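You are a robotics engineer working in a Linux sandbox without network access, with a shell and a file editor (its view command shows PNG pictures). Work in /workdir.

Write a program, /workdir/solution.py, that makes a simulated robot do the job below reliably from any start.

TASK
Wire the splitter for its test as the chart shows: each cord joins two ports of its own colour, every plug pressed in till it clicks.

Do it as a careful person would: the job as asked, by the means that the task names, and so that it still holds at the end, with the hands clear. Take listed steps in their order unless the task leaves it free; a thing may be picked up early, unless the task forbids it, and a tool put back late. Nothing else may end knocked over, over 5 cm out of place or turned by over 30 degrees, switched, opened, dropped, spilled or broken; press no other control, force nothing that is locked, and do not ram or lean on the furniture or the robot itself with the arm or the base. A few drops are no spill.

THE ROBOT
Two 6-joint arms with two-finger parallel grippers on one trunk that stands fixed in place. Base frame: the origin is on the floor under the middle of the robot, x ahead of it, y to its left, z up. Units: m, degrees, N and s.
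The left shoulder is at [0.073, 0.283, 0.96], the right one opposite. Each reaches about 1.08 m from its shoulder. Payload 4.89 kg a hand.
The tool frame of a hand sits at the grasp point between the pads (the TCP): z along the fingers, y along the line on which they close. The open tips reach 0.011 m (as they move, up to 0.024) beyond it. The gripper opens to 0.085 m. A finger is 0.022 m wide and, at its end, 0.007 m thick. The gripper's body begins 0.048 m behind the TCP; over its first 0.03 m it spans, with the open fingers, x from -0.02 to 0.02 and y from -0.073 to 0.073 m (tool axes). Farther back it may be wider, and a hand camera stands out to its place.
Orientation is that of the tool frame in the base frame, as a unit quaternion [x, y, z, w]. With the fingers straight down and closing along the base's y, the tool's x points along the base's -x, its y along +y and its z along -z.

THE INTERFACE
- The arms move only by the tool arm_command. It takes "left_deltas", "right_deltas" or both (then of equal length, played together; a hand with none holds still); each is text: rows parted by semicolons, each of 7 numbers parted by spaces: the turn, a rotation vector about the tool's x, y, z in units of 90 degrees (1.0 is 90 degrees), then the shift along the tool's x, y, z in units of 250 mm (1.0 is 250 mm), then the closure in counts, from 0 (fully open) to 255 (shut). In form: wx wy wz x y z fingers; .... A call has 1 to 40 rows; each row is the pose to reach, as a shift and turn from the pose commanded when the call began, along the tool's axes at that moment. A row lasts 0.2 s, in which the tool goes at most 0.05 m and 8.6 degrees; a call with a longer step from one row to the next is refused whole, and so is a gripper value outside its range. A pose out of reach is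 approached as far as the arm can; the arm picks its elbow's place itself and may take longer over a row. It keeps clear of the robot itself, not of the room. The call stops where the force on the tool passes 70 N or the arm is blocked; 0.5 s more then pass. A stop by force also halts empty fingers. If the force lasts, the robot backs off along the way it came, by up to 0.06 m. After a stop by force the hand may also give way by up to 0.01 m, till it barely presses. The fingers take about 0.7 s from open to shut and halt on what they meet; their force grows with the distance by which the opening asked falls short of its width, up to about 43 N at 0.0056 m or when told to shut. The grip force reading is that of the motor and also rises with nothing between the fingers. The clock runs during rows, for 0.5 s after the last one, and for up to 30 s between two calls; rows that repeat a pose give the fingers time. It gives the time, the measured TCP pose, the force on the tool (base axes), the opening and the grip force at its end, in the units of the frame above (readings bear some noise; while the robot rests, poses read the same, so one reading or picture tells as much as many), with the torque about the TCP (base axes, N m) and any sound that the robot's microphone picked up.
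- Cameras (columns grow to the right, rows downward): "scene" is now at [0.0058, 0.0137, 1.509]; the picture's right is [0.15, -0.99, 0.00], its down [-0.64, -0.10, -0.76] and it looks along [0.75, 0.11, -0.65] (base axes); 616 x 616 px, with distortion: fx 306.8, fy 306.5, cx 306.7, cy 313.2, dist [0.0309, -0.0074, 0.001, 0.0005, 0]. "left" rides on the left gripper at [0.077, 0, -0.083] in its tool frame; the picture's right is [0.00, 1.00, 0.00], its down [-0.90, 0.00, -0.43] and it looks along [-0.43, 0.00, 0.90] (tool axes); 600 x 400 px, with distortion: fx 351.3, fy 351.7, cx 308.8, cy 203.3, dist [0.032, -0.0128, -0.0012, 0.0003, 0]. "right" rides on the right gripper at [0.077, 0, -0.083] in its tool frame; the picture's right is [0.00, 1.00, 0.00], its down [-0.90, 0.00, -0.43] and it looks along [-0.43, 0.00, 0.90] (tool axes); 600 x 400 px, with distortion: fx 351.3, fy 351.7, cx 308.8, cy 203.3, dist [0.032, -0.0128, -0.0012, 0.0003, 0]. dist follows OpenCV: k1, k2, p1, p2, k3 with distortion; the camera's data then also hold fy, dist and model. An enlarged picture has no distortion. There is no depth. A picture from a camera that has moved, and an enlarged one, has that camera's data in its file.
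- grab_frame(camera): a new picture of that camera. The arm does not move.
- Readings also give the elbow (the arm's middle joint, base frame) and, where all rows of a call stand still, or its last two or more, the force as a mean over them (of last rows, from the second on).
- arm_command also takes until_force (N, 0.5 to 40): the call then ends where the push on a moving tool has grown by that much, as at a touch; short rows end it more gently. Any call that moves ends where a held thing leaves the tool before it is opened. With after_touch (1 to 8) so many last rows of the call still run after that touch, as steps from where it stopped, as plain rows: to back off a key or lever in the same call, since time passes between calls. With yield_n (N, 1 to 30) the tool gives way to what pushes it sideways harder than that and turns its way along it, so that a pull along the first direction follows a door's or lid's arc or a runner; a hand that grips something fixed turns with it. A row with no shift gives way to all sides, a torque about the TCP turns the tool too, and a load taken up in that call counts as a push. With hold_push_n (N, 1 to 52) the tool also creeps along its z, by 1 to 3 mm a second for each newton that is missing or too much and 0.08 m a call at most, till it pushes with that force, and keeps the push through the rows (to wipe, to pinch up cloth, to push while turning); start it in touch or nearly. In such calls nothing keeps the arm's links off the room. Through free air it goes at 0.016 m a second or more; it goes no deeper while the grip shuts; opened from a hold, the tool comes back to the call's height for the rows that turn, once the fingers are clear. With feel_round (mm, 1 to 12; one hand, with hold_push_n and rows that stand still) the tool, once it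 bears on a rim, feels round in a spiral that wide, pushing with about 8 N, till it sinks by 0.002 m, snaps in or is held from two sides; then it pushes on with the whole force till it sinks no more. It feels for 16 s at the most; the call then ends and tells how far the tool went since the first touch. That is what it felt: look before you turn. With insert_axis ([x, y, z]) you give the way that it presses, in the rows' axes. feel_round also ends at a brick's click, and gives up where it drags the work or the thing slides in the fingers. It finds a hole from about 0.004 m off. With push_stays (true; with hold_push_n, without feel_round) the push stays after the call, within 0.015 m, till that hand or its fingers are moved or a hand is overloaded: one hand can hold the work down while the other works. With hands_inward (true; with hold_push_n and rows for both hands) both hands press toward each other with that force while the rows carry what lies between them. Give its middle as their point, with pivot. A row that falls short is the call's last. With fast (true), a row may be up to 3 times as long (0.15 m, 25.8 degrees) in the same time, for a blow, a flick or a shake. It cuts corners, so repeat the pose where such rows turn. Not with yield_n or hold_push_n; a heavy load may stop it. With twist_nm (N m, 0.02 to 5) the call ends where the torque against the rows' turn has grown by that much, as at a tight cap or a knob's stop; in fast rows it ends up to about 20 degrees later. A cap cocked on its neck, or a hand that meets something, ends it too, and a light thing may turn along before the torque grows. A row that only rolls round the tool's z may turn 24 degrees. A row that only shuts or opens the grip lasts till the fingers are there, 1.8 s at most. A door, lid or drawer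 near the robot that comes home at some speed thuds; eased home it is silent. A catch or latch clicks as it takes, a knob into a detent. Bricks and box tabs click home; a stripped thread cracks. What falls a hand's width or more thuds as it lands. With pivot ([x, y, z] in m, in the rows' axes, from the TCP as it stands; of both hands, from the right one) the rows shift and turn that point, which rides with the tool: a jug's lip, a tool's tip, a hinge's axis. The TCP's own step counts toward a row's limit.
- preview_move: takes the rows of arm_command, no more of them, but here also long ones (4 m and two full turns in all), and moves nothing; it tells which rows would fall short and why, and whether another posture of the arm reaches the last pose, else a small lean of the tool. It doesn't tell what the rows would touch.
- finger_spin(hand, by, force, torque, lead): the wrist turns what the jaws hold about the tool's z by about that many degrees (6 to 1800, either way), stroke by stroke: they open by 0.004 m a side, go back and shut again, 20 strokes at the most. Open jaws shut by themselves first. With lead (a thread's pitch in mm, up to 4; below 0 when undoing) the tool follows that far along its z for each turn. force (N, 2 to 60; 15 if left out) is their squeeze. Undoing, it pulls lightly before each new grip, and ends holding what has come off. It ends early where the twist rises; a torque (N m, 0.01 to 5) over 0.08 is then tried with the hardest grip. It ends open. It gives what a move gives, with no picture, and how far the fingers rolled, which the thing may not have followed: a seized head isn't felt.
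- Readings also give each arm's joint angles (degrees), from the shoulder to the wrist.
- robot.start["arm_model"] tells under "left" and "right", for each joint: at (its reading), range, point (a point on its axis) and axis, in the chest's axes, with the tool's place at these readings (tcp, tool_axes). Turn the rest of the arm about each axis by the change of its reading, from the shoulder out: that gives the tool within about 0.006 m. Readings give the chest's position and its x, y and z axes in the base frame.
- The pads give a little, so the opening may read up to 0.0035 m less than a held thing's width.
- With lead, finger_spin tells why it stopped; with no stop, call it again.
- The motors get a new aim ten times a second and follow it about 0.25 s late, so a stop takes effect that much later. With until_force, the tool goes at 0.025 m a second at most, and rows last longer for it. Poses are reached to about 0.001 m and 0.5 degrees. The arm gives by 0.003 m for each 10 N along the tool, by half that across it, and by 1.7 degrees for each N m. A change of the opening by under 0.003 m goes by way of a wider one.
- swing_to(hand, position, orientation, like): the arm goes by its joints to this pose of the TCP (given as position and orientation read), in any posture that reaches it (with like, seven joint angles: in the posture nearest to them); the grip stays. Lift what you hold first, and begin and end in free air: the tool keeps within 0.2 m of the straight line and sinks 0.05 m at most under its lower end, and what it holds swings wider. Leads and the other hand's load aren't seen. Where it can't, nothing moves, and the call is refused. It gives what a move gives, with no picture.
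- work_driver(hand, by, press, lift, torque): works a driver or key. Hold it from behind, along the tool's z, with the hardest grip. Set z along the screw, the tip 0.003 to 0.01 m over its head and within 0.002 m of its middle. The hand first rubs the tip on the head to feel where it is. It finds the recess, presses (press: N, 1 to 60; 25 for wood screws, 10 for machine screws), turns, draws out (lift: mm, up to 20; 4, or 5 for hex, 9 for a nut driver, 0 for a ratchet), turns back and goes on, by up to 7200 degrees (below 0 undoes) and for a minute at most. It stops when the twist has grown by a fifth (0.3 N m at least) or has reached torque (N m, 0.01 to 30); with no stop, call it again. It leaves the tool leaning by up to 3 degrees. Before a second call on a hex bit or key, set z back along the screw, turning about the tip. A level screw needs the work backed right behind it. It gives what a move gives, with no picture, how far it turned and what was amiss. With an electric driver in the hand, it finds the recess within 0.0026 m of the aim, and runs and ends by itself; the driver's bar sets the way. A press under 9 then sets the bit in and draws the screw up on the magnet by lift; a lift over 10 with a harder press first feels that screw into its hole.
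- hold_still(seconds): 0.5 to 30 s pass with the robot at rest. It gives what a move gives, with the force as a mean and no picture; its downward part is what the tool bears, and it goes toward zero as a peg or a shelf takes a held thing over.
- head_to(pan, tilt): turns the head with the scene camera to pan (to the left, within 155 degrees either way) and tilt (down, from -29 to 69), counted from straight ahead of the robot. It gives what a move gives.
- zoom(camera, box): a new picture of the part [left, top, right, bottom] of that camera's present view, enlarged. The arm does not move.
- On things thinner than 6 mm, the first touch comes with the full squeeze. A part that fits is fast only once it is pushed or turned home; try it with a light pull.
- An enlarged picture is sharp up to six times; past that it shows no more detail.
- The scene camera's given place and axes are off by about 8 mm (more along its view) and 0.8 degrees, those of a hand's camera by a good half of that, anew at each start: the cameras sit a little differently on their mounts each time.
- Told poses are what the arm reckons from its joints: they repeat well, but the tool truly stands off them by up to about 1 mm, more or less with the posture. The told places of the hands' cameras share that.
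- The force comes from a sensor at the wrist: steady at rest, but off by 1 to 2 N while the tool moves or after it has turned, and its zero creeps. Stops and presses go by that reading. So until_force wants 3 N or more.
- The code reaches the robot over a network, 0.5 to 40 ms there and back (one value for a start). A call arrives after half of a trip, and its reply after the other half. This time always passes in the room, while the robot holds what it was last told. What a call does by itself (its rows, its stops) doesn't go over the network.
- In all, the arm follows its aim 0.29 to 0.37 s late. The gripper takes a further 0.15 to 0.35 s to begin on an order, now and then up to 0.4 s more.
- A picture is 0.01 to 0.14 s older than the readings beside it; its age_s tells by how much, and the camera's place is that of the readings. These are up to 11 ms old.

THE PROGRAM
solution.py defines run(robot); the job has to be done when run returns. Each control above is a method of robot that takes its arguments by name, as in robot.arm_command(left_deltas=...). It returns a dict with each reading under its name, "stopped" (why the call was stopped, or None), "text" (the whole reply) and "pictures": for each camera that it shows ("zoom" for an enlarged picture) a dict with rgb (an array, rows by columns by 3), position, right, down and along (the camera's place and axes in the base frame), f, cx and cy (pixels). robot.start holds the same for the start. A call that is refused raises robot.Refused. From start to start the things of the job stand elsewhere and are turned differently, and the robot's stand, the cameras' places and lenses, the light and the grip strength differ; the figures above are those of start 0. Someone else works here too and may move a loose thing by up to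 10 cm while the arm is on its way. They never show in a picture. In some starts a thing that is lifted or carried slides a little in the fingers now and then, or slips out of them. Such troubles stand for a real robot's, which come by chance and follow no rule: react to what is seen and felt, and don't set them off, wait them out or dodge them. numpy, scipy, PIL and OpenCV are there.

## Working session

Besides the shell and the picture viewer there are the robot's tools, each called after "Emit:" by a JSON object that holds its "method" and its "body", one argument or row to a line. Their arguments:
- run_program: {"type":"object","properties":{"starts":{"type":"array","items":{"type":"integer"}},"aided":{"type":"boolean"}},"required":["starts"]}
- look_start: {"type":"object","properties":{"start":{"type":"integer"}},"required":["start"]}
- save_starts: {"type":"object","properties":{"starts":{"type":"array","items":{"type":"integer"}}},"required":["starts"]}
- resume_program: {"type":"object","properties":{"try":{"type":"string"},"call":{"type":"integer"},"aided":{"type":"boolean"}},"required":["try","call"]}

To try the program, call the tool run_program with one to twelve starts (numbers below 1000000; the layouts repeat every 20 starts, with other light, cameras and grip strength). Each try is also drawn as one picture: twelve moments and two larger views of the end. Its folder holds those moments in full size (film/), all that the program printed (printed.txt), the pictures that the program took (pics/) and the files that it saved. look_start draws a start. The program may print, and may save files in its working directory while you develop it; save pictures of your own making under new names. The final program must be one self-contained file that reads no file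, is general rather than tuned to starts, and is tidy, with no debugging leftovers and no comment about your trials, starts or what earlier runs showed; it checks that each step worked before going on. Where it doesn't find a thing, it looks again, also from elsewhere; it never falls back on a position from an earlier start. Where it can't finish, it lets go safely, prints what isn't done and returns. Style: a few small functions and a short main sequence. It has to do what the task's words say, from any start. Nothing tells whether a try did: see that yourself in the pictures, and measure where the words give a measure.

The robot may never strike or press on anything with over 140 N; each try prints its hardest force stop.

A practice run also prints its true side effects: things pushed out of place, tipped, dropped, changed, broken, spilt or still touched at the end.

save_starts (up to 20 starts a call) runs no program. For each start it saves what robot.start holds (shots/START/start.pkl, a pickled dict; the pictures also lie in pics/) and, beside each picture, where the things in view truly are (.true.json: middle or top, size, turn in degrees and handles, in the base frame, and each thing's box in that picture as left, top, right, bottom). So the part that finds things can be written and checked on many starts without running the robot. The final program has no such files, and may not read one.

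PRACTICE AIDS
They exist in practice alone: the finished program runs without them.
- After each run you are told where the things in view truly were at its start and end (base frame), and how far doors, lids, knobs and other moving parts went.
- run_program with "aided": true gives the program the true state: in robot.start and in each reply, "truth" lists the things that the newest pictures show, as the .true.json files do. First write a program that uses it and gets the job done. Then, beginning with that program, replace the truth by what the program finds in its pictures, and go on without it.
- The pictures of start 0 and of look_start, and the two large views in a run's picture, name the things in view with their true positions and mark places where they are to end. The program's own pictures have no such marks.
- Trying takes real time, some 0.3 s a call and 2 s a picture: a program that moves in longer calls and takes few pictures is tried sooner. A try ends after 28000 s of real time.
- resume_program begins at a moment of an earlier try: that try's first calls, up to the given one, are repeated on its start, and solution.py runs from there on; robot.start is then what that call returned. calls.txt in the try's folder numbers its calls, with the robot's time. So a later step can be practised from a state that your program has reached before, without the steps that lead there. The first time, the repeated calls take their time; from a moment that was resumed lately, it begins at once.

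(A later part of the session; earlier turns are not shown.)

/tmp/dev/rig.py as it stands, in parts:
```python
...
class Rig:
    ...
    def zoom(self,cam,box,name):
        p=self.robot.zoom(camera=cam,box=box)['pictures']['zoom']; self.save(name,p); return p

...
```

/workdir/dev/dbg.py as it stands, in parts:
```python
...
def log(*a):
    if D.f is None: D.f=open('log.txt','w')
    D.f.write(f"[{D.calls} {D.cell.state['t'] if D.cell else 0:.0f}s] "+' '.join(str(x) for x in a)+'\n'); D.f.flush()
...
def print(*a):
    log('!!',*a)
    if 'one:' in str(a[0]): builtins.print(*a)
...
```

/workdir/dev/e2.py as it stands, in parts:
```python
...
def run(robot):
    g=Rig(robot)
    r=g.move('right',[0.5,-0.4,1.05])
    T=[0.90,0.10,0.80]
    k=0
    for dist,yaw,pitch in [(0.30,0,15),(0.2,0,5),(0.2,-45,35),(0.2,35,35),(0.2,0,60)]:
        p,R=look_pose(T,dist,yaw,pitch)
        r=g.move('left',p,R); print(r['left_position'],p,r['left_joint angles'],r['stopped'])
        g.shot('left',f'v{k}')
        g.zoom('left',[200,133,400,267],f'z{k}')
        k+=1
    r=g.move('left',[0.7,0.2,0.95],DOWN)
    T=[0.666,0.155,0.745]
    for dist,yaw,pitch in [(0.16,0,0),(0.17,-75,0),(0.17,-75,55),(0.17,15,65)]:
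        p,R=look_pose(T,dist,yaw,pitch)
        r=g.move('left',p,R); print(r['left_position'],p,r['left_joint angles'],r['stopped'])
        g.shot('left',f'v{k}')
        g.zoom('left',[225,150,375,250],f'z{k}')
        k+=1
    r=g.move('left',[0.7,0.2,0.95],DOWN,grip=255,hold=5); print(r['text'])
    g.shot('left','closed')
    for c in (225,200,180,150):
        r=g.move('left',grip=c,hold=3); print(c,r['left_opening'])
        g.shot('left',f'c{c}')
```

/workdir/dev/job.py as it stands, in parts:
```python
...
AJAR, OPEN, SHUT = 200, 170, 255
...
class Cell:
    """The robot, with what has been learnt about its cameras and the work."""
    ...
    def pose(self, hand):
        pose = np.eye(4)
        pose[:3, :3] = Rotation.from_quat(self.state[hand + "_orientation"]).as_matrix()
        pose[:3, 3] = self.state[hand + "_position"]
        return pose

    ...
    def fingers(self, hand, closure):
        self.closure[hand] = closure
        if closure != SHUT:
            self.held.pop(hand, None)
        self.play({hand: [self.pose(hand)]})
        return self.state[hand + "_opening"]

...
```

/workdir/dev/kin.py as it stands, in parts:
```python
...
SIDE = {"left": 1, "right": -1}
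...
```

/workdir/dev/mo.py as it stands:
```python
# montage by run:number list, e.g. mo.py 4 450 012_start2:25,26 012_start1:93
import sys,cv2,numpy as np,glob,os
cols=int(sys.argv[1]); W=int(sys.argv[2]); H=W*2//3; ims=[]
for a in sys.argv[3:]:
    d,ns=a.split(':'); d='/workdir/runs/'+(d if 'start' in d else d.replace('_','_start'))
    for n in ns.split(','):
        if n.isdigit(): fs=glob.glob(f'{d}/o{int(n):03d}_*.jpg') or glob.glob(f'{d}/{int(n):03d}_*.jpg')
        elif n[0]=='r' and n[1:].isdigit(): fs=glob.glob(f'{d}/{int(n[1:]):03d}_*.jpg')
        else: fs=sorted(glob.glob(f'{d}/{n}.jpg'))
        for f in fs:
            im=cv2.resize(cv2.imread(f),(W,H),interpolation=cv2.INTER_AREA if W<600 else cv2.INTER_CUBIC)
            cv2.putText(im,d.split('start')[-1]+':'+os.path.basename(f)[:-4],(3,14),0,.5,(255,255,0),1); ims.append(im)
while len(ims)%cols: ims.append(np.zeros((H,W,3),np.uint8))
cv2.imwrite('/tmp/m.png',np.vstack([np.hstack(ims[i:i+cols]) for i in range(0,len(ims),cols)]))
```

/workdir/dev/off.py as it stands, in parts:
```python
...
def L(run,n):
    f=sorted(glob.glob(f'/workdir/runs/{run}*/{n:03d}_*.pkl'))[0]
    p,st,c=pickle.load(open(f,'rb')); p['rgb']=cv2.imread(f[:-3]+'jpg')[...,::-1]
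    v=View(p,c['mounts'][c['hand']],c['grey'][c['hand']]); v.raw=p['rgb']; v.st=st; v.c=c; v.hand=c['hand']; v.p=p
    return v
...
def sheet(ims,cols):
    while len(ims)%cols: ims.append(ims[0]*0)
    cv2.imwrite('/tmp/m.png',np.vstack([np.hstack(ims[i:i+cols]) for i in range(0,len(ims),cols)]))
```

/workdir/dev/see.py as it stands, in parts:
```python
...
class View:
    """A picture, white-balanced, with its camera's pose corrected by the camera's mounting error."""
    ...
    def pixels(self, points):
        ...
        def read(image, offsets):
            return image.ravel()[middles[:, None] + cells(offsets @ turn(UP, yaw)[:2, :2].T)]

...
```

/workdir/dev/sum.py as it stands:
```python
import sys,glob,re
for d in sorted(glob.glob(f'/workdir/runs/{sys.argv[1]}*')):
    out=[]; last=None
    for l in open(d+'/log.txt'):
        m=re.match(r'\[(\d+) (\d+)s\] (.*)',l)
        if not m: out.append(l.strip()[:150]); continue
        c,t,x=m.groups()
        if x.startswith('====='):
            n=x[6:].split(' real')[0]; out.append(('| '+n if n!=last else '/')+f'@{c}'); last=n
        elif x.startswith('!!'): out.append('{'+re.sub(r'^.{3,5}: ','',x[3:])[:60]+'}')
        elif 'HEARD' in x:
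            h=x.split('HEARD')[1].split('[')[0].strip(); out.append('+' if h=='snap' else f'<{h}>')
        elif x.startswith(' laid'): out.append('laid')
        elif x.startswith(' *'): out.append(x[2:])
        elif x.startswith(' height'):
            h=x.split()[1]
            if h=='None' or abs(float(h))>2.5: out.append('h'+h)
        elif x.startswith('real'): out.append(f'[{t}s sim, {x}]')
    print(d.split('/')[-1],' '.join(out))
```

```bash
cd /workdir; python3 dev/sum.py 015; cat runs/015_start2/log.txt | tail -50; tail -12 runs/015_start2/calls.txt | cut -c1-200; nproc
```

```text
015_start0 | 1310@28 + | IN A@64 {a cord lies at the yellow plug's nose} /@75 reloc w0.8 {the fingers missed the yellow plug and its cord} /@90 {a cord lies at the yellow plug's nose} /@101 reloc w8.4 laid /@118 + | CH 1@154 + | OUT 1@190 + | CH 2@226 + | OUT 2@262 {stopped in row 1 (right hand): the held thing left the tool;} laid /@293 {the orange plug isn't where it was seen} /@301 reloc w9.9 laid /@321 nomouth + | CH 4@357 nomouth {the left hand fell short of its goal} laid /@398 nomouth + | OUT 4@434 box splitter 0.64 (-7.0,-0.0) 0.6 + | CH 3@470 + | OUT 3@506 + | 1550@542 + | IN B@578 + box splitter 0.69 (-5.0,0.5) -0.4 box splitter 0.53 (-0.5,-0.5) 1.5 {the left hand fell short of its goal} box splitter 0.77 (7.0,-0.4) 0.5 {all twelve plugs are seated.} [1216s sim, real 1447]
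015_start1 | 1310@28 box source 0.86 (-5.0,0.2) 0.5 + | IN A@64 + | CH 1@100 + | OUT 1@136 + | CH 2@172 + | OUT 2@208 box splitter 0.56 (-7.0,0.4) -0.5 nomouth {the splitter isn't where it was} laid /@249 {the orange plug isn't where it was seen} /@260 {a cord lies at the orange plug's nose} /@277 reloc w2.0 laid /@297 box splitter 0.60 (-8.5,0.4) 1.0 nomouth {the splitter isn't where it was} laid /@338 {the orange plug isn't where it was seen} /@352 reloc w9.5 laid | CH 4@375 + | OUT 4@411 box splitter 0.63 (-7.5,0.4) 0.8 + | CH 3@447 + | OUT 3@483 + | 1550@519 nomouth + | IN B@555 + box splitter 0.75 (1.2,4.9) -0.2 box splitter 0.84 (0.8,-5.0) 0.5 | OUT 2@633 reloc w2.7 laid /@653 <pop> {something is in the way of the right hand} box splitter 0.82 (-54.7,7.9) -29.0 hNone /@702 reloc {something is in the way of the left hand} /@718 reloc {neither hand can get at the orange plug or its cord} /@731 reloc {neither hand can get at the orange plug or its cord} /@744 {the orange plug isn't where it was seen} /@755 reloc {neither hand can get at the orange plug or its cord} | OUT 3@768 reloc w0.0 {the fingers missed the green plug and its cord} /@789 reloc w10.0 laid /@806 + | OUT 2@875 reloc {neither hand can get at the orange plug or its cord} /@885 reloc {neither hand can get at the orange plug or its cord} /@895 reloc {neither hand can get at the orange plug or its cord} /@905 reloc {neither hand can get at the orange plug or its cord} /@915 reloc {neither hand can get at the orange plug or its cord} /@925 reloc {neither hand can get at the orange plug or its cord} /@935 reloc {neither hand can get at the orange plug or its cord} {Not done: no plug is seated in OUT 2.} [1717s sim, real 1909]
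015_start2 | 1310@28 + | IN A@67 {a cord lies at the yellow plug's nose} /@81 reloc w9.9 laid /@101 {stopped in row 11 (right hand): the force on the tool passed} {the right hand fell short of its goal} /@104 {stopped in row 1: the simulation cannot go on; the commanded} {the right hand has no way to its goal}
015_start3 | 1310@28 + | IN A@64 + | CH 1@100 + | OUT 1@136 + | CH 2@172 + | OUT 2@208 + | CH 4@244 + | OUT 4@280 + | CH 3@316 + | OUT 3@352 {the green plug isn't seen in the right hand} laid /@385 {the green plug isn't where it was seen} /@399 {the green plug isn't where it was seen} /@413 {the green plug isn't where it was seen} /@424 reloc w0.0 {the fingers missed the green plug and its cord} /@445 {stopped in row 6 (right hand): the force on the tool passed } {the right hand fell short of its goal} /@458 {a cord lies at the green plug's nose} | 1550@469 {a cord lies at the yellow plug's nose} /@480 {the fingers shut to 0.0 mm, not squarely on the yellow plug} /@494 reloc w1.6 laid /@511 {the fingers shut to 0.0 mm, not squarely on the yellow plug} /@525 {the fingers shut to 0.0 mm, not squarely on the yellow plug} /@539 reloc w8.4 laid /@556 {the fingers shut to 0.0 mm, not squarely on the yellow plug} | IN B@570 {the right hand shut to 0.0 mm on the yellow plug} laid /@598 {the fingers shut to 0.0 mm, not squarely on the yellow plug} /@612 {the right hand shut to 0.0 mm on the yellow plug} laid /@640 {the right hand shut to 0.0 mm on the yellow plug} laid /@671 {something is in the way of the left hand} /@683 {the right hand shut to 0.0 mm on the yellow plug} laid /@711 {the yellow plug isn't where it was seen} box meter 0.89 (-21.7,-3.7) 16.3 | OUT 3@755 {the right hand shut to 0.0 mm on the green plug} laid /@783 {the right hand shut to 0.0 mm on the green plug}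 laid /@811 {the right hand shut to 0.0 mm on the green plug} laid /@839 {the right hand shut to 0.0 mm on the green plug} laid /@867 {the right hand shut to 0.0 mm on the green plug} laid /@895 {the right hand shut to 0.0 mm on the green plug} laid /@923 {the right hand shut to 0.0 mm on the green plug} laid | 1550@951 {the fingers shut to 0.0 mm, not squarely on the yellow plug} File "solution.py", line 1393, in run try: _run(spy) ~~~~^^^^^ File "solution.py", line 1261, in run wire(cell) ~~~~^^^^^^ File "solution.py", line 1249, in wire attempt(cell, connect, name) ~~~~~~~^^^^^^^^^^^^^^^^^^^^^ File "solution.py", line 1230, in attempt step(cell, name) ~~~~^^^^^^^^^^^^ File "solution.py", line 1369, in connect if time.time()-D.t0>CAP: raise RuntimeError('time cap') ^^^^^^^^^^^^^^^^^^^^^^^^^^^^^^ RuntimeError: time cap  [1930s sim, real 2433]
[56 92s]   fit 023_1310_measure_hold_r 0.66 (1.0,-0.1,0.4) [0. 0. 0.] (794.4,186.6,899.9) z[ 0. -0.  1.] 
[56 92s]  hold left 0.0099 tool in plug (-8.5,-0.2,41.1) z[ 0.5  -0.01 -0.86] (14.8,25.9)
[58 96s]   box source 0.97 (-1.0,0.1) -0.2
[61 100s]   fit 025_1310_aim_l 0.75 (0.6,0.0,0.6) [-0. -1. -0.] (928.7,185.6,822.3) z[-0.02 -0.    1.  ] 
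[61 100s]   mouth 025_1310_aim_l (1.3,1.0,0.0)
[63 102s]    cmd ['left_deltas'] stopped in row 3 (left hand): it sank and bears again, or is held from two sides; the commanded pose is now the measured one HEARD snap ['ce the first touch: [-0.001, 0.0001, -0.0079]']
[67 110s]   fit 026_1310_height_in_port_l 0.65 (-0.4,-0.2,-2.2) [ 0. -0. -0.] (929.6,186.4,789.6) z[-0. -0.  1.] 
[67 110s]   fit 026_1310_height_in_port_l 0.39 (-0.3,-0.4,-0.6) [-0.  0. -0.] (929.7,186.3,795.1) z[0.   0.01 1.  ] 
[67 110s]   fit 026_1310_height_in_port_l 0.42 (-0.2,-0.3,-0.5) [-1.  0.  0.] (929.8,186.4,799.2) z[0.   0.02 1.  ] 
[67 110s]  height -2.2 1310
[67 110s] ===== IN A real 141
[73 117s]  plugs 4 ['(661.3,23.4,745.0)78', '(695.8,15.9,745.0)78', '(691.7,161.3,745.0)72']
[73 117s]   kin 6.4 (661.3,23.4) (695.8,15.9)
[73 117s]   kin 4.1 (695.8,15.9) (691.7,161.3)
[73 117s]  ours {'IN A': '(691.7,161.3,745.0)'}
[73 117s]  grasp right 0 -1.40 (686.2,144.2,766.5) z[ 0.  0. -1.]
[76 124s]   fit 031_INA_study_plug_r 0.76 (0.1,-0.2,0.1) [-1.  0. -4.] (685.0,147.4,744.6) z[0.36 0.93 0.08] roll-5
[79 129s]   fit 032_INA_study_plug_r 0.79 (-0.8,-0.9,0.2) [-0.  1. 80.] (684.1,146.8,745.7) z[0.37 0.93 0.08] roll72
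[79 129s]   clutter 0.126
[79 129s] !! IN A: a cord lies at the yellow plug's nose
[81 137s] ===== IN A real 166
[87 142s]  plugs 4 ['(695.8,15.9,745.0)78', '(661.3,23.4,745.0)78', '(691.7,162.8,745.0)72']
[87 142s]   kin 6.4 (695.8,15.9) (661.3,23.4)
[87 142s]   kin 4.1 (695.8,15.9) (691.7,162.8)
[87 142s]  ours {'IN A': '(691.7,162.8,745.0)'}
[87 142s]  grasp None
[87 142s]  *reloc
[96 167s]  *w9.9
[101 176s]  laid (660.0,210.0,743.0)
[101 176s] ===== IN A real 211
[102 176s]    cmd ['left_deltas', 'right_deltas'] stopped in row 11 (right hand): the force on the tool passed its limit at 75 N (the readings are from after the stop) (hand on the   
[102 179s] !! IN A: stopped in row 11 (right hand): the force on the tool passed its limit at 75 N (the readings are from after the stop) (hand on the other arm); the commanded pose is now the measured one
[103 184s] !! IN A: the right hand fell short of its goal
[104 186s] ===== IN A real 217
[107 188s]  plugs 2 ['(695.8,14.4,745.0)78', '(661.3,23.4,745.0)78', '(671.5,222.5,745.0)30']
[107 188s]   kin 6.5 (695.8,14.4) (661.3,23.4)
[107 188s]  ours {'IN A': '(671.5,222.5,745.0)'}
[107 188s]  grasp right 0 -1.40 (655.9,213.5,766.5) z[ 0.  0. -1.]
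[110 195s]   fit 041_INA_study_plug_r 0.95 (-0.0,0.0,-0.0) [-0. -0. -2.] (655.9,214.0,746.3) z[0.88 0.48 0.03] roll-4
[113 200s]   fit 042_INA_study_plug_r 0.86 (0.8,-0.8,0.4) [ -1.  -1. -12.] (656.1,216.3,743.5) z[0.87 0.5  0.02] roll-18
[113 200s]   clutter 0.000
[115 204s]   shut 9.9
[116 205s]  picked 0.0099 (-0.4,0.0,23.2) z[-1.   -0.   -0.03]
[116 205s]  plan giver (721.4,124.3,912.7) z[-0.48  0.67 -0.56] plug (710.0,140.0,900.0) z[-0.5   0.29  0.82] x [ 0.5  -0.68  0.54]
[120 215s]   fit 044_INA_measure_hold_r 0.72 (-0.1,0.6,0.5) [ 0.  2. -1.] (710.7,140.2,900.7) z[-0.48  0.26  0.83] 
[120 215s]  hold right 0.0099 tool in plug (23.3,-0.2,0.4) z[-1.   -0.01 -0.05] (-11.9,10.1)
[123 220s]   shut 9.7
[125 221s]    cmd ['right_deltas'] stopped in row 1: the simulation cannot go on; the commanded pose is now the measured one   
[125 223s] !! IN A: stopped in row 1: the simulation cannot go on; the commanded pose is now the measured one
[125 223s] !! IN A: the right hand has no way to its goal
114 202.3 s arm_command
115 203.5 s arm_command
116 205.3 s arm_command
117 210.6 s arm_command
118 214.6 s arm_command
119 214.6 s zoom
120 214.7 s zoom
121 216.0 s arm_command
122 218.0 s arm_command
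123 220.0 s arm_command
124 221.2 s arm_command
125 222.6 s arm_command
2
```

```bash
cd /workdir; ls runs/015_start2 | head -100 | tr '\n' ' '; cat runs/015_start2/printed.txt | tail; python3 dev/mo.py 2 600 015_2:43,44,42,41
```

```text
000__f_l.jpg 000__f_l.pkl 001__f_r.jpg 001__f_r.pkl 002__f_l.jpg 002__f_l.pkl 003__f_r.jpg 003__f_r.pkl 004__f_l.jpg 004__f_l.pkl 005__f_l.jpg 005__f_l.pkl 006__f_l.jpg 006__f_l.pkl 007__f_l.jpg 007__f_l.pkl 008__f_l.jpg 008__f_l.pkl 009__f_l.jpg 009__f_l.pkl 010__f_r.jpg 010__f_r.pkl 011__f_r.jpg 011__f_r.pkl 012__f_r.jpg 012__f_r.pkl 013__f_r.jpg 013__f_r.pkl 014_1310_f_l.jpg 014_1310_f_l.pkl 015_1310_f_r.jpg 015_1310_f_r.pkl 016_1310_f_l.jpg 016_1310_f_l.pkl 017_1310_f_r.jpg 017_1310_f_r.pkl 018_1310_study_plug_r.jpg 018_1310_study_plug_r.pkl 019_1310_study_plug_r.jpg 019_1310_study_plug_r.pkl 020_1310_measure_hold_l.jpg 020_1310_measure_hold_l.pkl 021_1310_measure_hold_r.jpg 021_1310_measure_hold_r.pkl 022_1310_measure_hold_l.jpg 022_1310_measure_hold_l.pkl 023_1310_measure_hold_r.jpg 023_1310_measure_hold_r.pkl 024_1310_f_l.jpg 024_1310_f_l.pkl 025_1310_aim_l.jpg 025_1310_aim_l.pkl 026_1310_height_in_port_l.jpg 026_1310_height_in_port_l.pkl 027_INA_f_l.jpg 027_INA_f_l.pkl 028_INA_f_r.jpg 028_INA_f_r.pkl 029_INA_f_l.jpg 029_INA_f_l.pkl 030_INA_f_r.jpg 030_INA_f_r.pkl 031_INA_study_plug_r.jpg 031_INA_study_plug_r.pkl 032_INA_study_plug_r.jpg 032_INA_study_plug_r.pkl 033_INA_f_l.jpg 033_INA_f_l.pkl 034_INA_f_r.jpg 034_INA_f_r.pkl 035_INA_f_l.jpg 035_INA_f_l.pkl 036_INA_f_r.jpg 036_INA_f_r.pkl 037_INA_f_l.jpg 037_INA_f_l.pkl 038_INA_f_l.jpg 038_INA_f_l.pkl 039_INA_f_l.jpg 039_INA_f_l.pkl 040_INA_f_r.jpg 040_INA_f_r.pkl 041_INA_study_plug_r.jpg 041_INA_study_plug_r.pkl 042_INA_study_plug_r.jpg 042_INA_study_plug_r.pkl 043_INA_measure_hold_l.jpg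 043_INA_measure_hold_l.pkl 044_INA_measure_hold_r.jpg 044_INA_measure_hold_r.pkl calls.txt film film.png first.pkl log.txt o014_1310_f_l.jpg o015_1310_f_r.jpg o016_1310_f_l.jpg o017_1310_f_r.jpg o018_1310_study_plug_r.jpg 
```

View /tmp/m.png

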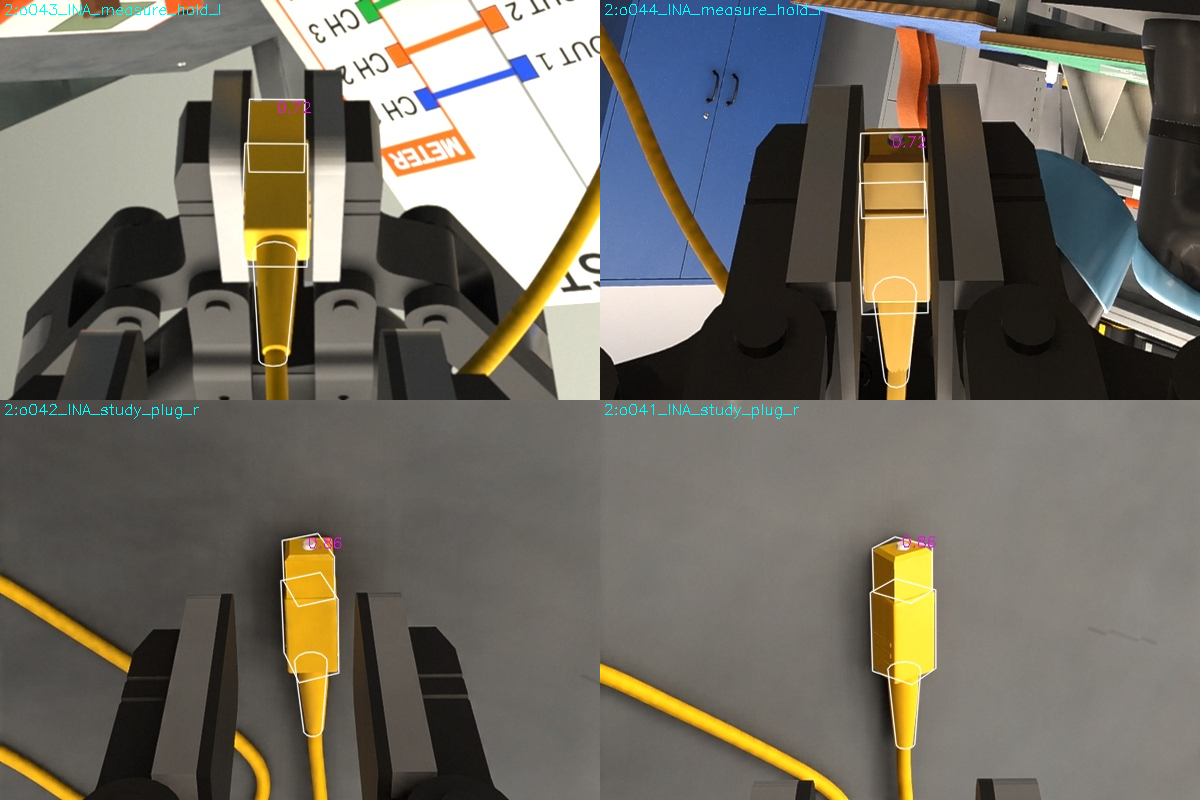

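```bash
cd /workdir; awk -F'[][ ]' '$2>=352 && $2<=500' runs/015_start3/log.txt | cut -c1-220
```

```text
[352 618s]   fit 112_CH3_height_in_port_r 0.58 (-0.3,-0.1,-2.3) [-0. -0.  0.] (889.7,-102.6,791.2) z[-0.    0.01  1.  ] 
[352 618s]   fit 112_CH3_height_in_port_r 0.30 (0.0,-0.0,-0.2) [0. 0. 0.] (890.0,-102.6,797.3) z[ 0. -0.  1.] 
[352 618s]   fit 112_CH3_height_in_port_r 0.36 (0.0,0.1,0.0) [1. 0. 0.] (890.0,-102.5,801.5) z[ 0.   -0.02  1.  ] 
[352 618s]  height -2.3 CH 3
[352 618s] ===== OUT 3 real 788
[355 621s]  plugs 2 ['(699.5,-100.2,745.0)-42']
[355 621s]  ours {'OUT 3': '(699.5,-100.2,745.0)'}
[355 621s]  grasp left 0 -1.40 (686.1,-88.1,766.5) z[ 0.  0. -1.]
[358 626s]   fit 115_OUT3_study_plug_l 0.88 (0.0,-0.0,-0.0) [-1. -0. -1.] (686.0,-86.8,745.7) z[ 0.73 -0.68  0.06] roll-1
[361 631s]   fit 116_OUT3_study_plug_l 0.99 (-0.9,0.5,-0.3) [ 2.  0. 88.] (686.0,-87.1,745.7) z[ 0.75 -0.66  0.01] roll83
[361 631s]   clutter 0.000
[363 636s]   shut 10.0
[364 637s]  picked 0.01 (0.1,0.0,20.5) z[-1.   -0.   -0.01]
[364 637s]  plan giver (718.3,-25.9,912.0) z[-0.41 -0.7  -0.58] plug (710.0,-40.3,900.0) z[-0.29 -0.5   0.82] x [0.41 0.71 0.57]
[368 647s]   fit 118_OUT3_measure_hold_r 0.89 (0.8,0.2,-0.6) [ 0. -3. -1.] (710.3,-40.1,900.0) z[-0.3  -0.54  0.79] 
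[368 647s]  hold left 0.01 tool in plug (19.7,0.2,0.0) z[-1.   -0.02  0.04] (-10.1,11.8)
[371 656s]   shut 10.0
[372 656s]    cmd ['left_deltas'] stopped in row 1 (right hand): the force on the tool passed its limit at 70 N (the readings are from after the stop); the commande   
[377 670s]   fit 120_OUT3_measure_hold_r 0.23 (6.9,-0.1,-6.3) [ 0. -5. -0.] (791.6,21.6,894.0) z[-0.08 -0.    1.  ] 
[377 670s] !! OUT 3: the green plug isn't seen in the right hand
[379 675s]   shut 1.2
[384 684s]  laid (756.0,50.0,743.0)
[385 689s] ===== OUT 3 real 901
[394 695s]  plugs 6 ['(827.5,-245.5,745.0)30']
[394 695s]  ours {'OUT 3': '(827.5,-245.5,745.0)'}
[394 695s]  grasp right 0 -1.40 (811.9,-254.5,766.5) z[ 0.  0. -1.]
[397 700s]   fit 127_OUT3_study_plug_r 0.00 (-0.0,0.0,0.0) [0. 0. 0.] (811.9,-254.5,745.0) z[0.87 0.5  0.  ] roll0
[397 700s] !! OUT 3: the green plug isn't where it was seen
[399 705s] ===== OUT 3 real 937
[408 712s]  plugs 6 ['(768.3,-3.9,745.0)-144']
[408 712s]  ours {'OUT 3': '(768.3,-3.9,745.0)'}
[408 712s]  grasp left 0 -1.40 (782.8,6.7,766.5) z[ 0.  0. -1.]
[411 719s]   fit 134_OUT3_study_plug_l 0.00 (0.0,0.0,-0.0) [ 0. -0.  0.] (782.8,6.7,745.0) z[-0.81 -0.59  0.  ] roll0
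[411 719s] !! OUT 3: the green plug isn't where it was seen
[413 727s] ===== OUT 3 real 983
[419 731s]  plugs 4 ['(774.7,-212.1,745.0)36']
[419 731s]  ours {'OUT 3': '(774.7,-212.1,745.0)'}
[419 731s]  grasp right 0 -1.40 (760.2,-222.7,766.5) z[ 0.  0. -1.]
[422 737s]   fit 139_OUT3_study_plug_r 0.00 (0.0,0.0,-0.0) [0. 0. 0.] (760.2,-222.7,745.0) z[0.81 0.59 0.  ] roll0
[422 737s] !! OUT 3: the green plug isn't where it was seen
[424 742s] ===== OUT 3 real 1015
[433 751s]  plugs 6 ['(769.8,-5.4,745.0)-144']
[433 751s]  ours {'OUT 3': '(769.8,-5.4,745.0)'}
[433 751s]  grasp None
[433 751s]  *reloc
[441 765s]    cmd ['left_deltas'] stopped in row 14 (left hand): the force on the tool changed by as much as was asked; the commanded pose now lies on the row's lin   
[442 770s]  *w0.0
[442 770s] !! OUT 3: the fingers missed the green plug and its cord
[445 780s] ===== OUT 3 real 1081
[454 786s]  plugs 6 ['(760.4,-26.8,745.0)54']
[454 786s]  ours {'OUT 3': '(760.4,-26.8,745.0)'}
[454 786s]  grasp right 0 -1.40 (749.8,-41.3,766.5) z[ 0.  0. -1.]
[456 790s]    cmd ['right_deltas'] stopped in row 6 (right hand): the force on the tool passed its limit at 70 N (the readings are from after the stop); the commande   
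[456 792s] !! OUT 3: stopped in row 6 (right hand): the force on the tool passed its limit at 70 N (the readings are from after the stop); the commanded pose is now the measured one
[457 796s] !! OUT 3: the right hand fell short of its goal
[458 798s] ===== OUT 3 real 1113
[461 800s]  plugs 2 ['(653.8,23.1,745.0)-78']
[461 800s]  ours {'OUT 3': '(653.8,23.1,745.0)'}
[461 800s]  grasp left 0 -1.40 (650.1,40.7,766.5) z[ 0.  0. -1.]
[464 805s]   fit 156_OUT3_study_plug_l 0.91 (-0.2,0.4,0.1) [1. 1. 0.] (649.6,38.0,747.3) z[ 0.24 -0.97 -0.07] roll0
[467 810s]   fit 157_OUT3_study_plug_l 0.96 (-0.7,0.6,-0.8) [ 2. -0. 87.] (648.0,38.2,749.0) z[ 0.28 -0.95 -0.11] roll82
[467 810s]   clutter 0.101
[467 810s] !! OUT 3: a cord lies at the green plug's nose
[469 817s] ===== 1550 real 1130
[472 819s]  plugs 2 ['(664.5,21.5,745.0)120', '(696.0,41.0,745.0)120']
[472 819s]  ours {'IN B': '(664.5,21.5,745.0)', '1550': '(696.0,41.0,745.0)'}
[472 819s]  grasp right 0 -1.40 (673.5,5.9,766.5) z[ 0.  0. -1.]
[475 827s]   fit 160_1550_study_plug_r 0.66 (0.1,0.1,0.1) [ 0. -0.  1.] (670.1,6.3,745.2) z[-0.46  0.89  0.  ] roll1
[478 833s]   fit 161_1550_study_plug_r 0.76 (-0.0,-0.2,0.0) [-1.  0.  5.] (670.8,7.4,743.6) z[-0.49  0.87  0.05] roll10
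[478 833s]   clutter 0.212
[478 833s] !! 1550: a cord lies at the yellow plug's nose
[480 840s] ===== 1550 real 1151
[483 843s]  plugs 2 ['(664.5,21.5,745.0)120', '(696.0,41.0,745.0)120']
[483 843s]  ours {'1550': '(664.5,21.5,745.0)', 'IN B': '(696.0,41.0,745.0)'}
[483 843s]  grasp right 0 -1.40 (705.0,25.4,766.5) z[ 0.  0. -1.]
[486 850s]   fit 164_1550_study_plug_r 0.85 (0.1,0.1,0.0) [ 0. -0.  2.] (701.9,23.7,744.3) z[-0.47  0.88  0.01] roll3
[489 855s]   fit 165_1550_study_plug_r 0.85 (-0.1,-0.2,0.1) [-0.  0.  1.] (702.4,24.7,743.2) z[-0.49  0.87  0.04] roll7
[489 855s]   clutter 0.000
[491 864s]   shut 0.0
[491 864s] !! 1550: the fingers shut to 0.0 mm, not squarely on the yellow plug
[494 876s] ===== 1550 real 1177
[497 878s]  plugs 2 ['(664.5,21.5,745.0)120', '(696.0,41.0,745.0)120']
[497 878s]  ours {'IN B': '(664.5,21.5,745.0)', '1550': '(696.0,41.0,745.0)'}
[497 878s]  grasp None
[497 878s]  *reloc
```

```bash
cd /workdir; sed -n 366,380p runs/015_start3/calls.txt; python3 dev/mo.py 3 500 015_3:117,118,119,120,127,161,165,164,end
```

```text
366 646.8 s arm_command
367 646.8 s zoom
368 646.8 s zoom
369 648.1 s arm_command
370 650.1 s arm_command
371 655.8 s arm_command
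372 656.8 s arm_command
373 662.5 s arm_command
374 665.4 s arm_command
375 669.5 s arm_command
376 669.5 s zoom
377 669.5 s zoom
378 674.1 s arm_command
379 675.0 s arm_command
380 675.8 s arm_command
```

View /tmp/m.png

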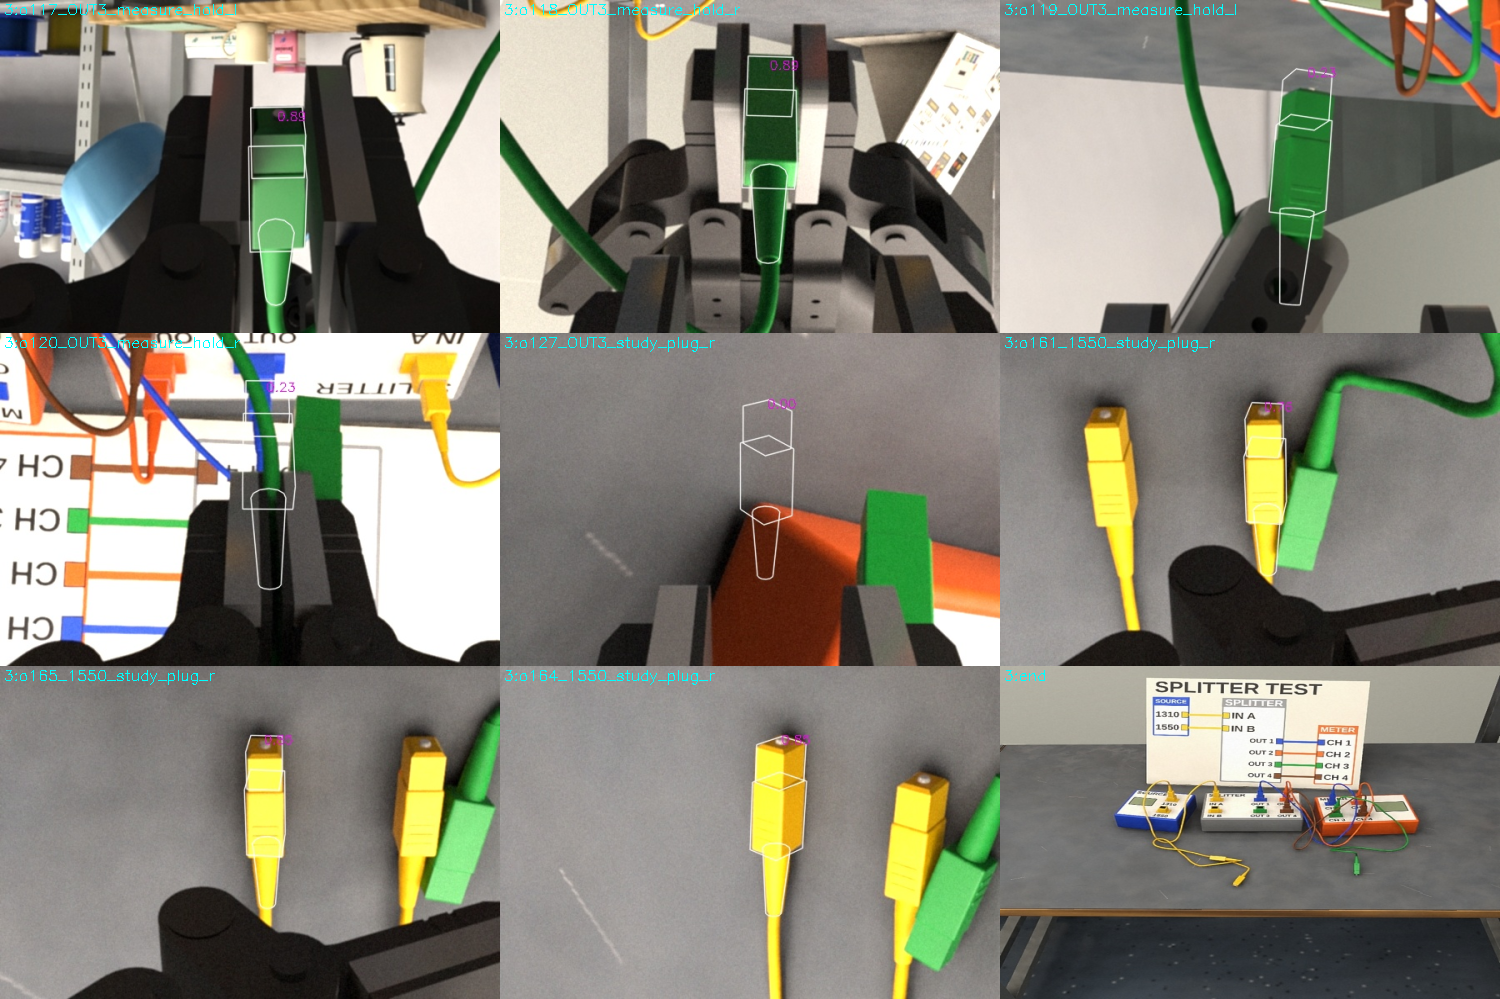

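```bash
cd /workdir; python3 - <<'E'
import re,glob
for d in sorted(glob.glob('runs/01[345]_start*')):
    try: L=open(d+'/log.txt').read().split('\n')
    except: continue
    T={}
    for l in open(d+'/calls.txt'):
        p=l.split()
        if p and p[0].isdigit(): T[int(p[0])]=float(p[1])
    for i,l in enumerate(L):
        if ' plan giver' in l:
            pk=L[i-1]; 
            if 'picked' not in pk: continue
            w=float(pk.split('picked')[1].split()[0])
            sh=[x for x in L[i:i+5] if 'shut' in x]
            if not sh: continue
            c=int(sh[0][1:].split()[0])
            if d.endswith('start3') and c>400: continue
            hold=[x for x in L[i:i+4] if ' hold ' in x][0]
            print(d[5:],c,w,'rear',l.split('plug')[1].split('z')[1].split('x')[0],hold.split('plug')[1], f'{T[c]-T[c-1]:.1f} {T[c+1]-T[c]:.1f}',L[i+1].split()[3][:3]) if w>0.009 or T[c]-T[c-1]>2.5 else None
E
```

```text
015_start0 209 0.0099 rear [-0.09 -0.33  0.94]   (23.7,0.7,2.4) z[-0.99 -0.04 -0.14] (-11.8,10.0) 1.5 1.3 068
015_start0 281 0.0099 rear [-0.09 -0.33  0.94]   (23.7,0.4,0.7) z[-0.99 -0.01 -0.12] (-13.1,8.7) 1.5 1.3 090
015_start0 340 0.0092 rear [-0.09  0.33  0.94]   (24.1,0.6,-1.5) z[-0.99 -0.03 -0.14] (-15.7,6.1) 1.3 1.3 105
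015_start0 597 0.0099 rear [-0.17  0.3   0.94]   (23.2,-0.1,-0.1) z[-1.    0.   -0.01] (-11.5,10.5) 1.5 1.3 181
015_start1 83 0.01 rear [-0.5   0.29  0.82]   (23.4,0.8,-0.8) z[-1.   -0.01 -0.08] (-13.8,8.2) 1.7 1.2 030
015_start1 227 0.01 rear [-0.5  -0.29  0.82]   (23.3,-0.8,1.0) z[-0.99  0.01 -0.12] (-12.7,9.1) 1.5 1.8 074
015_start1 502 0.01 rear [-0.29 -0.5   0.82]   (22.1,-0.3,0.4) z[-1.    0.01 -0.06] (-12.0,10.0) 1.3 1.2 165
015_start1 574 0.01 rear [-0.17  0.3   0.94]   (21.1,0.3,-1.3) z[-1.   -0.01  0.03] (-11.5,10.5) 1.4 1.3 187
015_start1 825 0.01 rear [-0.09 -0.33  0.94]   (22.8,-0.4,1.9) z[-0.99  0.01 -0.17] (-13.0,8.7) 1.7 1.2 280
015_start2 123 0.0099 rear [-0.5   0.29  0.82]   (23.3,-0.2,0.4) z[-1.   -0.01 -0.05] (-11.9,10.1) 2.0 1.2 044
015_start3 227 0.01 rear [-0.5  -0.29  0.82]   (21.5,-0.2,-1.2) z[-1.   -0.01 -0.02] (-12.6,9.4) 1.4 1.3 074
015_start3 371 0.01 rear [-0.29 -0.5   0.82]   (19.7,0.2,0.0) z[-1.   -0.02  0.04] (-10.1,11.8) 5.7 1.0 118
```

```bash
cd /workdir; python3 - <<'E'
exec(open('dev/off.py').read())
ims=[]
for run,n in [('015_start0',68),('015_start0',90),('015_start0',181),('015_start1',30),('015_start1',74),('015_start1',165),('015_start1',187),('015_start1',280),('015_start3',74),('015_start2',44),('015_start3',118),('015_start0',105)]:
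    a,b=L(run,n-1),L(run,n)
    giver='left' if a.st['left_opening']<0.015 else 'right'
    v=b if giver=='left' else a
    im=cv2.resize(v.raw[...,::-1].copy(),(450,300)); cv2.putText(im,f'{run[-1]}:{n}',(3,20),0,.7,(255,255,0),2); ims.append(im)
sheet(ims,4)
E
```

```text
(no output)
```

View /tmp/m.png

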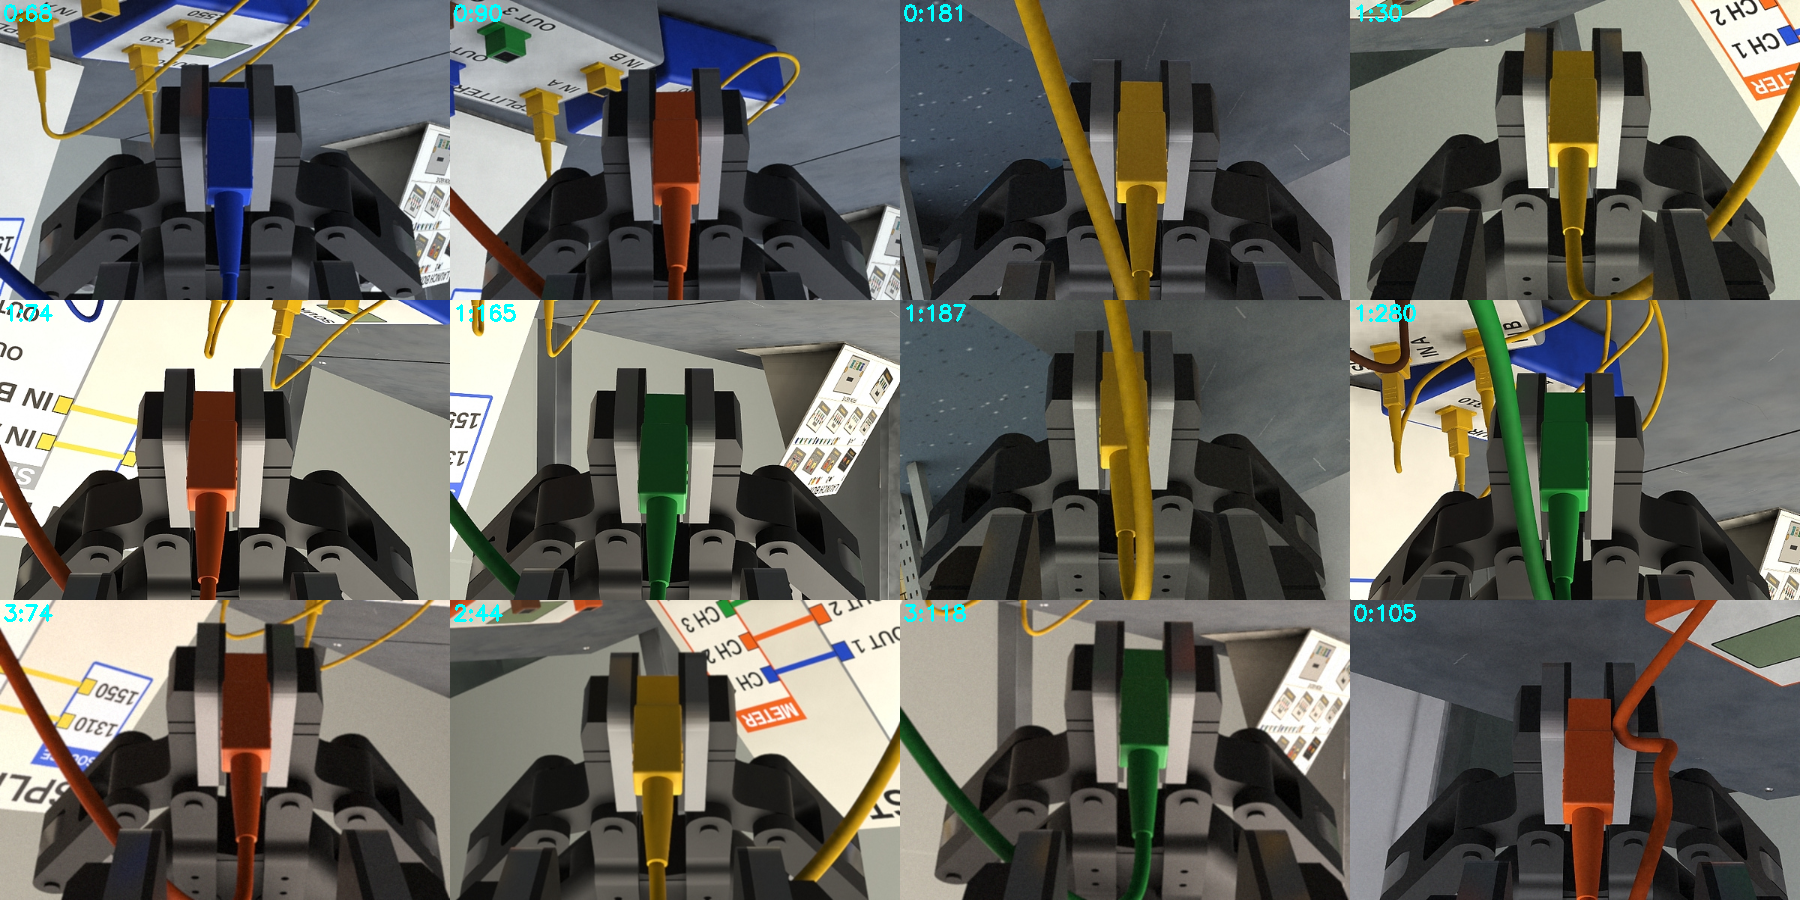

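```bash
cd /workdir; cat dev/kin.py dev/see.py dev/job.py > solution.py; cat >> solution.py <<'E'

def run(robot):
    c=Cell.__new__(Cell); c.robot=robot; c.state=robot.start; c.closure={'left':OPEN,'right':SHUT}; c.heard=set(); c.held={}
    sc=View(robot.grab_frame(camera='scene')['pictures']['scene'])
    def snap(tag):
        u=sc.pixels(c.pose('left')[:3,3])
        cv2.imwrite(tag+'_s.jpg',robot.zoom(camera='scene',box=[int(x) for x in np.r_[u-[52,35],u+[52,35]]])['pictures']['zoom']['rgb'][...,::-1])
        for h in SIDE:
            cv2.imwrite(tag+'_'+h[0]+'.jpg',robot.zoom(camera=h,box=[150,130,450,330])['pictures']['zoom']['rgb'][...,::-1])
        print(tag,{k:v for k,v in c.state.items() if 'force' in k or 'opening' in k or k in('t','stopped')})
    snap('a'); c.fingers('left',SHUT); snap('b'); c.fingers('right',OPEN); snap('c')
E
```

```text
(no output)
```

Emit:
{"method": "resume_program", "body": {
  "try": "015_start2",
  "call": 122
}}

```text
start 2: the program ran to its end; ended at 225 s after 12 calls; force stops 1, the hardest at 75 N; side effects: rig cord b is still touched; rig cord is still touched; picture: runs/016_start2/film.png
truly, at the start (base frame, m): yellow test cord middle [0.597, 0.269, 0.739]; yellow test plug middle [0.648, 0.152, 0.745], turned -141.0 degrees; yellow test plug middle [0.678, 0.171, 0.745], turned -169.0 degrees; yellow test cord middle [0.709, 0.147, 0.742]; yellow test plug middle [0.661, 0.028, 0.745], turned 75.0 degrees; yellow test plug middle [0.696, 0.019, 0.745], turned 77.0 degrees; blue test cord middle [0.773, -0.248, 0.743]; blue test plug middle [0.775, -0.12, 0.745], turned -101.0 degrees; blue test plug middle [0.811, -0.125, 0.745], turned -101.0 degrees; orange test cord middle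 [0.777, -0.122, 0.742]; orange test plug middle [0.744, 0.002, 0.745], turned 94.0 degrees; orange test plug middle [0.779, 0.006, 0.745], turned 92.0 degrees; green test cord middle [0.709, -0.251, 0.742]; green test plug middle [0.706, -0.112, 0.745], turned 94.0 degrees; green test plug middle [0.739, -0.139, 0.745], turned -82.0 degrees; brown test cord middle [0.769, 0.24, 0.742]
truly, at the end (base frame, m): yellow test cord middle [0.792, 0.191, 0.848]; yellow test plug middle [0.928, 0.186, 0.813], turned -82.0 degrees; yellow test plug middle [0.7, 0.145, 0.917], turned 44.0 degrees; yellow test cord middle [0.708, 0.147, 0.742]; yellow test plug middle [0.661, 0.028, 0.745], turned 87.0 degrees; yellow test plug middle [0.696, 0.019, 0.745], turned 77.0 degrees; blue test cord middle [0.773, -0.248, 0.743]; blue test plug middle [0.775, -0.12, 0.745], turned -101.0 degrees; blue test plug middle [0.811, -0.125, 0.745], turned -101.0 degrees; orange test cord middle [0.777, -0.122, 0.742]; orange test plug middle [0.744, 0.002, 0.745], turned 94.0 degrees; orange test plug middle [0.779, 0.006, 0.745], turned 92.0 degrees; green test cord middle [0.709, -0.251, 0.742]; green test plug middle [0.706, -0.112, 0.745], turned 94.0 degrees; green test plug middle [0.739, -0.139, 0.745], turned -82.0 degrees; brown test cord middle [0.769, 0.24, 0.742]
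a {'stopped': None, 't': 218.0, 'left_force': [0.1, 0.3, -0.2], 'left_opening': 0.0281, 'left_grasp_force': 0.1, 'right_force': [-0.4, 1.8, -0.7], 'right_opening': 0.0099, 'right_grasp_force': 30.2}
b {'stopped': None, 't': 223.8, 'left_force': [1.4, 2.5, 3.5], 'left_mean force': [1.08, 2.32, 2.21], 'left_opening': 0.0099, 'left_grasp_force': 30.2, 'right_force': [-2.0, -0.4, -3.6], 'right_mean force': [-1.68, -0.09, -2.85], 'right_opening': 0.0099, 'right_grasp_force': 29.4}
c {'stopped': None, 't': 225.0, 'left_force': [0.4, 0.4, 0.1], 'left_mean force': [0.6, 1.16, 0.94], 'left_opening': 0.0099, 'left_grasp_force': 29.4, 'right_force': [-0.7, 1.6, -0.7], 'right_mean force': [-0.93, 1.01, -1.6], 'right_opening': 0.0281, 'right_grasp_force': 0.1}
```

```bash
cd /workdir; ls runs/016_start2; python3 dev/mo.py 3 600 016_2:a_s,a_l,a_r,b_s,b_l,b_r,c_s,c_l,c_r
```

```text
a_l.jpg
a_r.jpg
a_s.jpg
b_l.jpg
b_r.jpg
b_s.jpg
c_l.jpg
c_r.jpg
c_s.jpg
calls.txt
film
film.png
pics
printed.txt
solution.py
```

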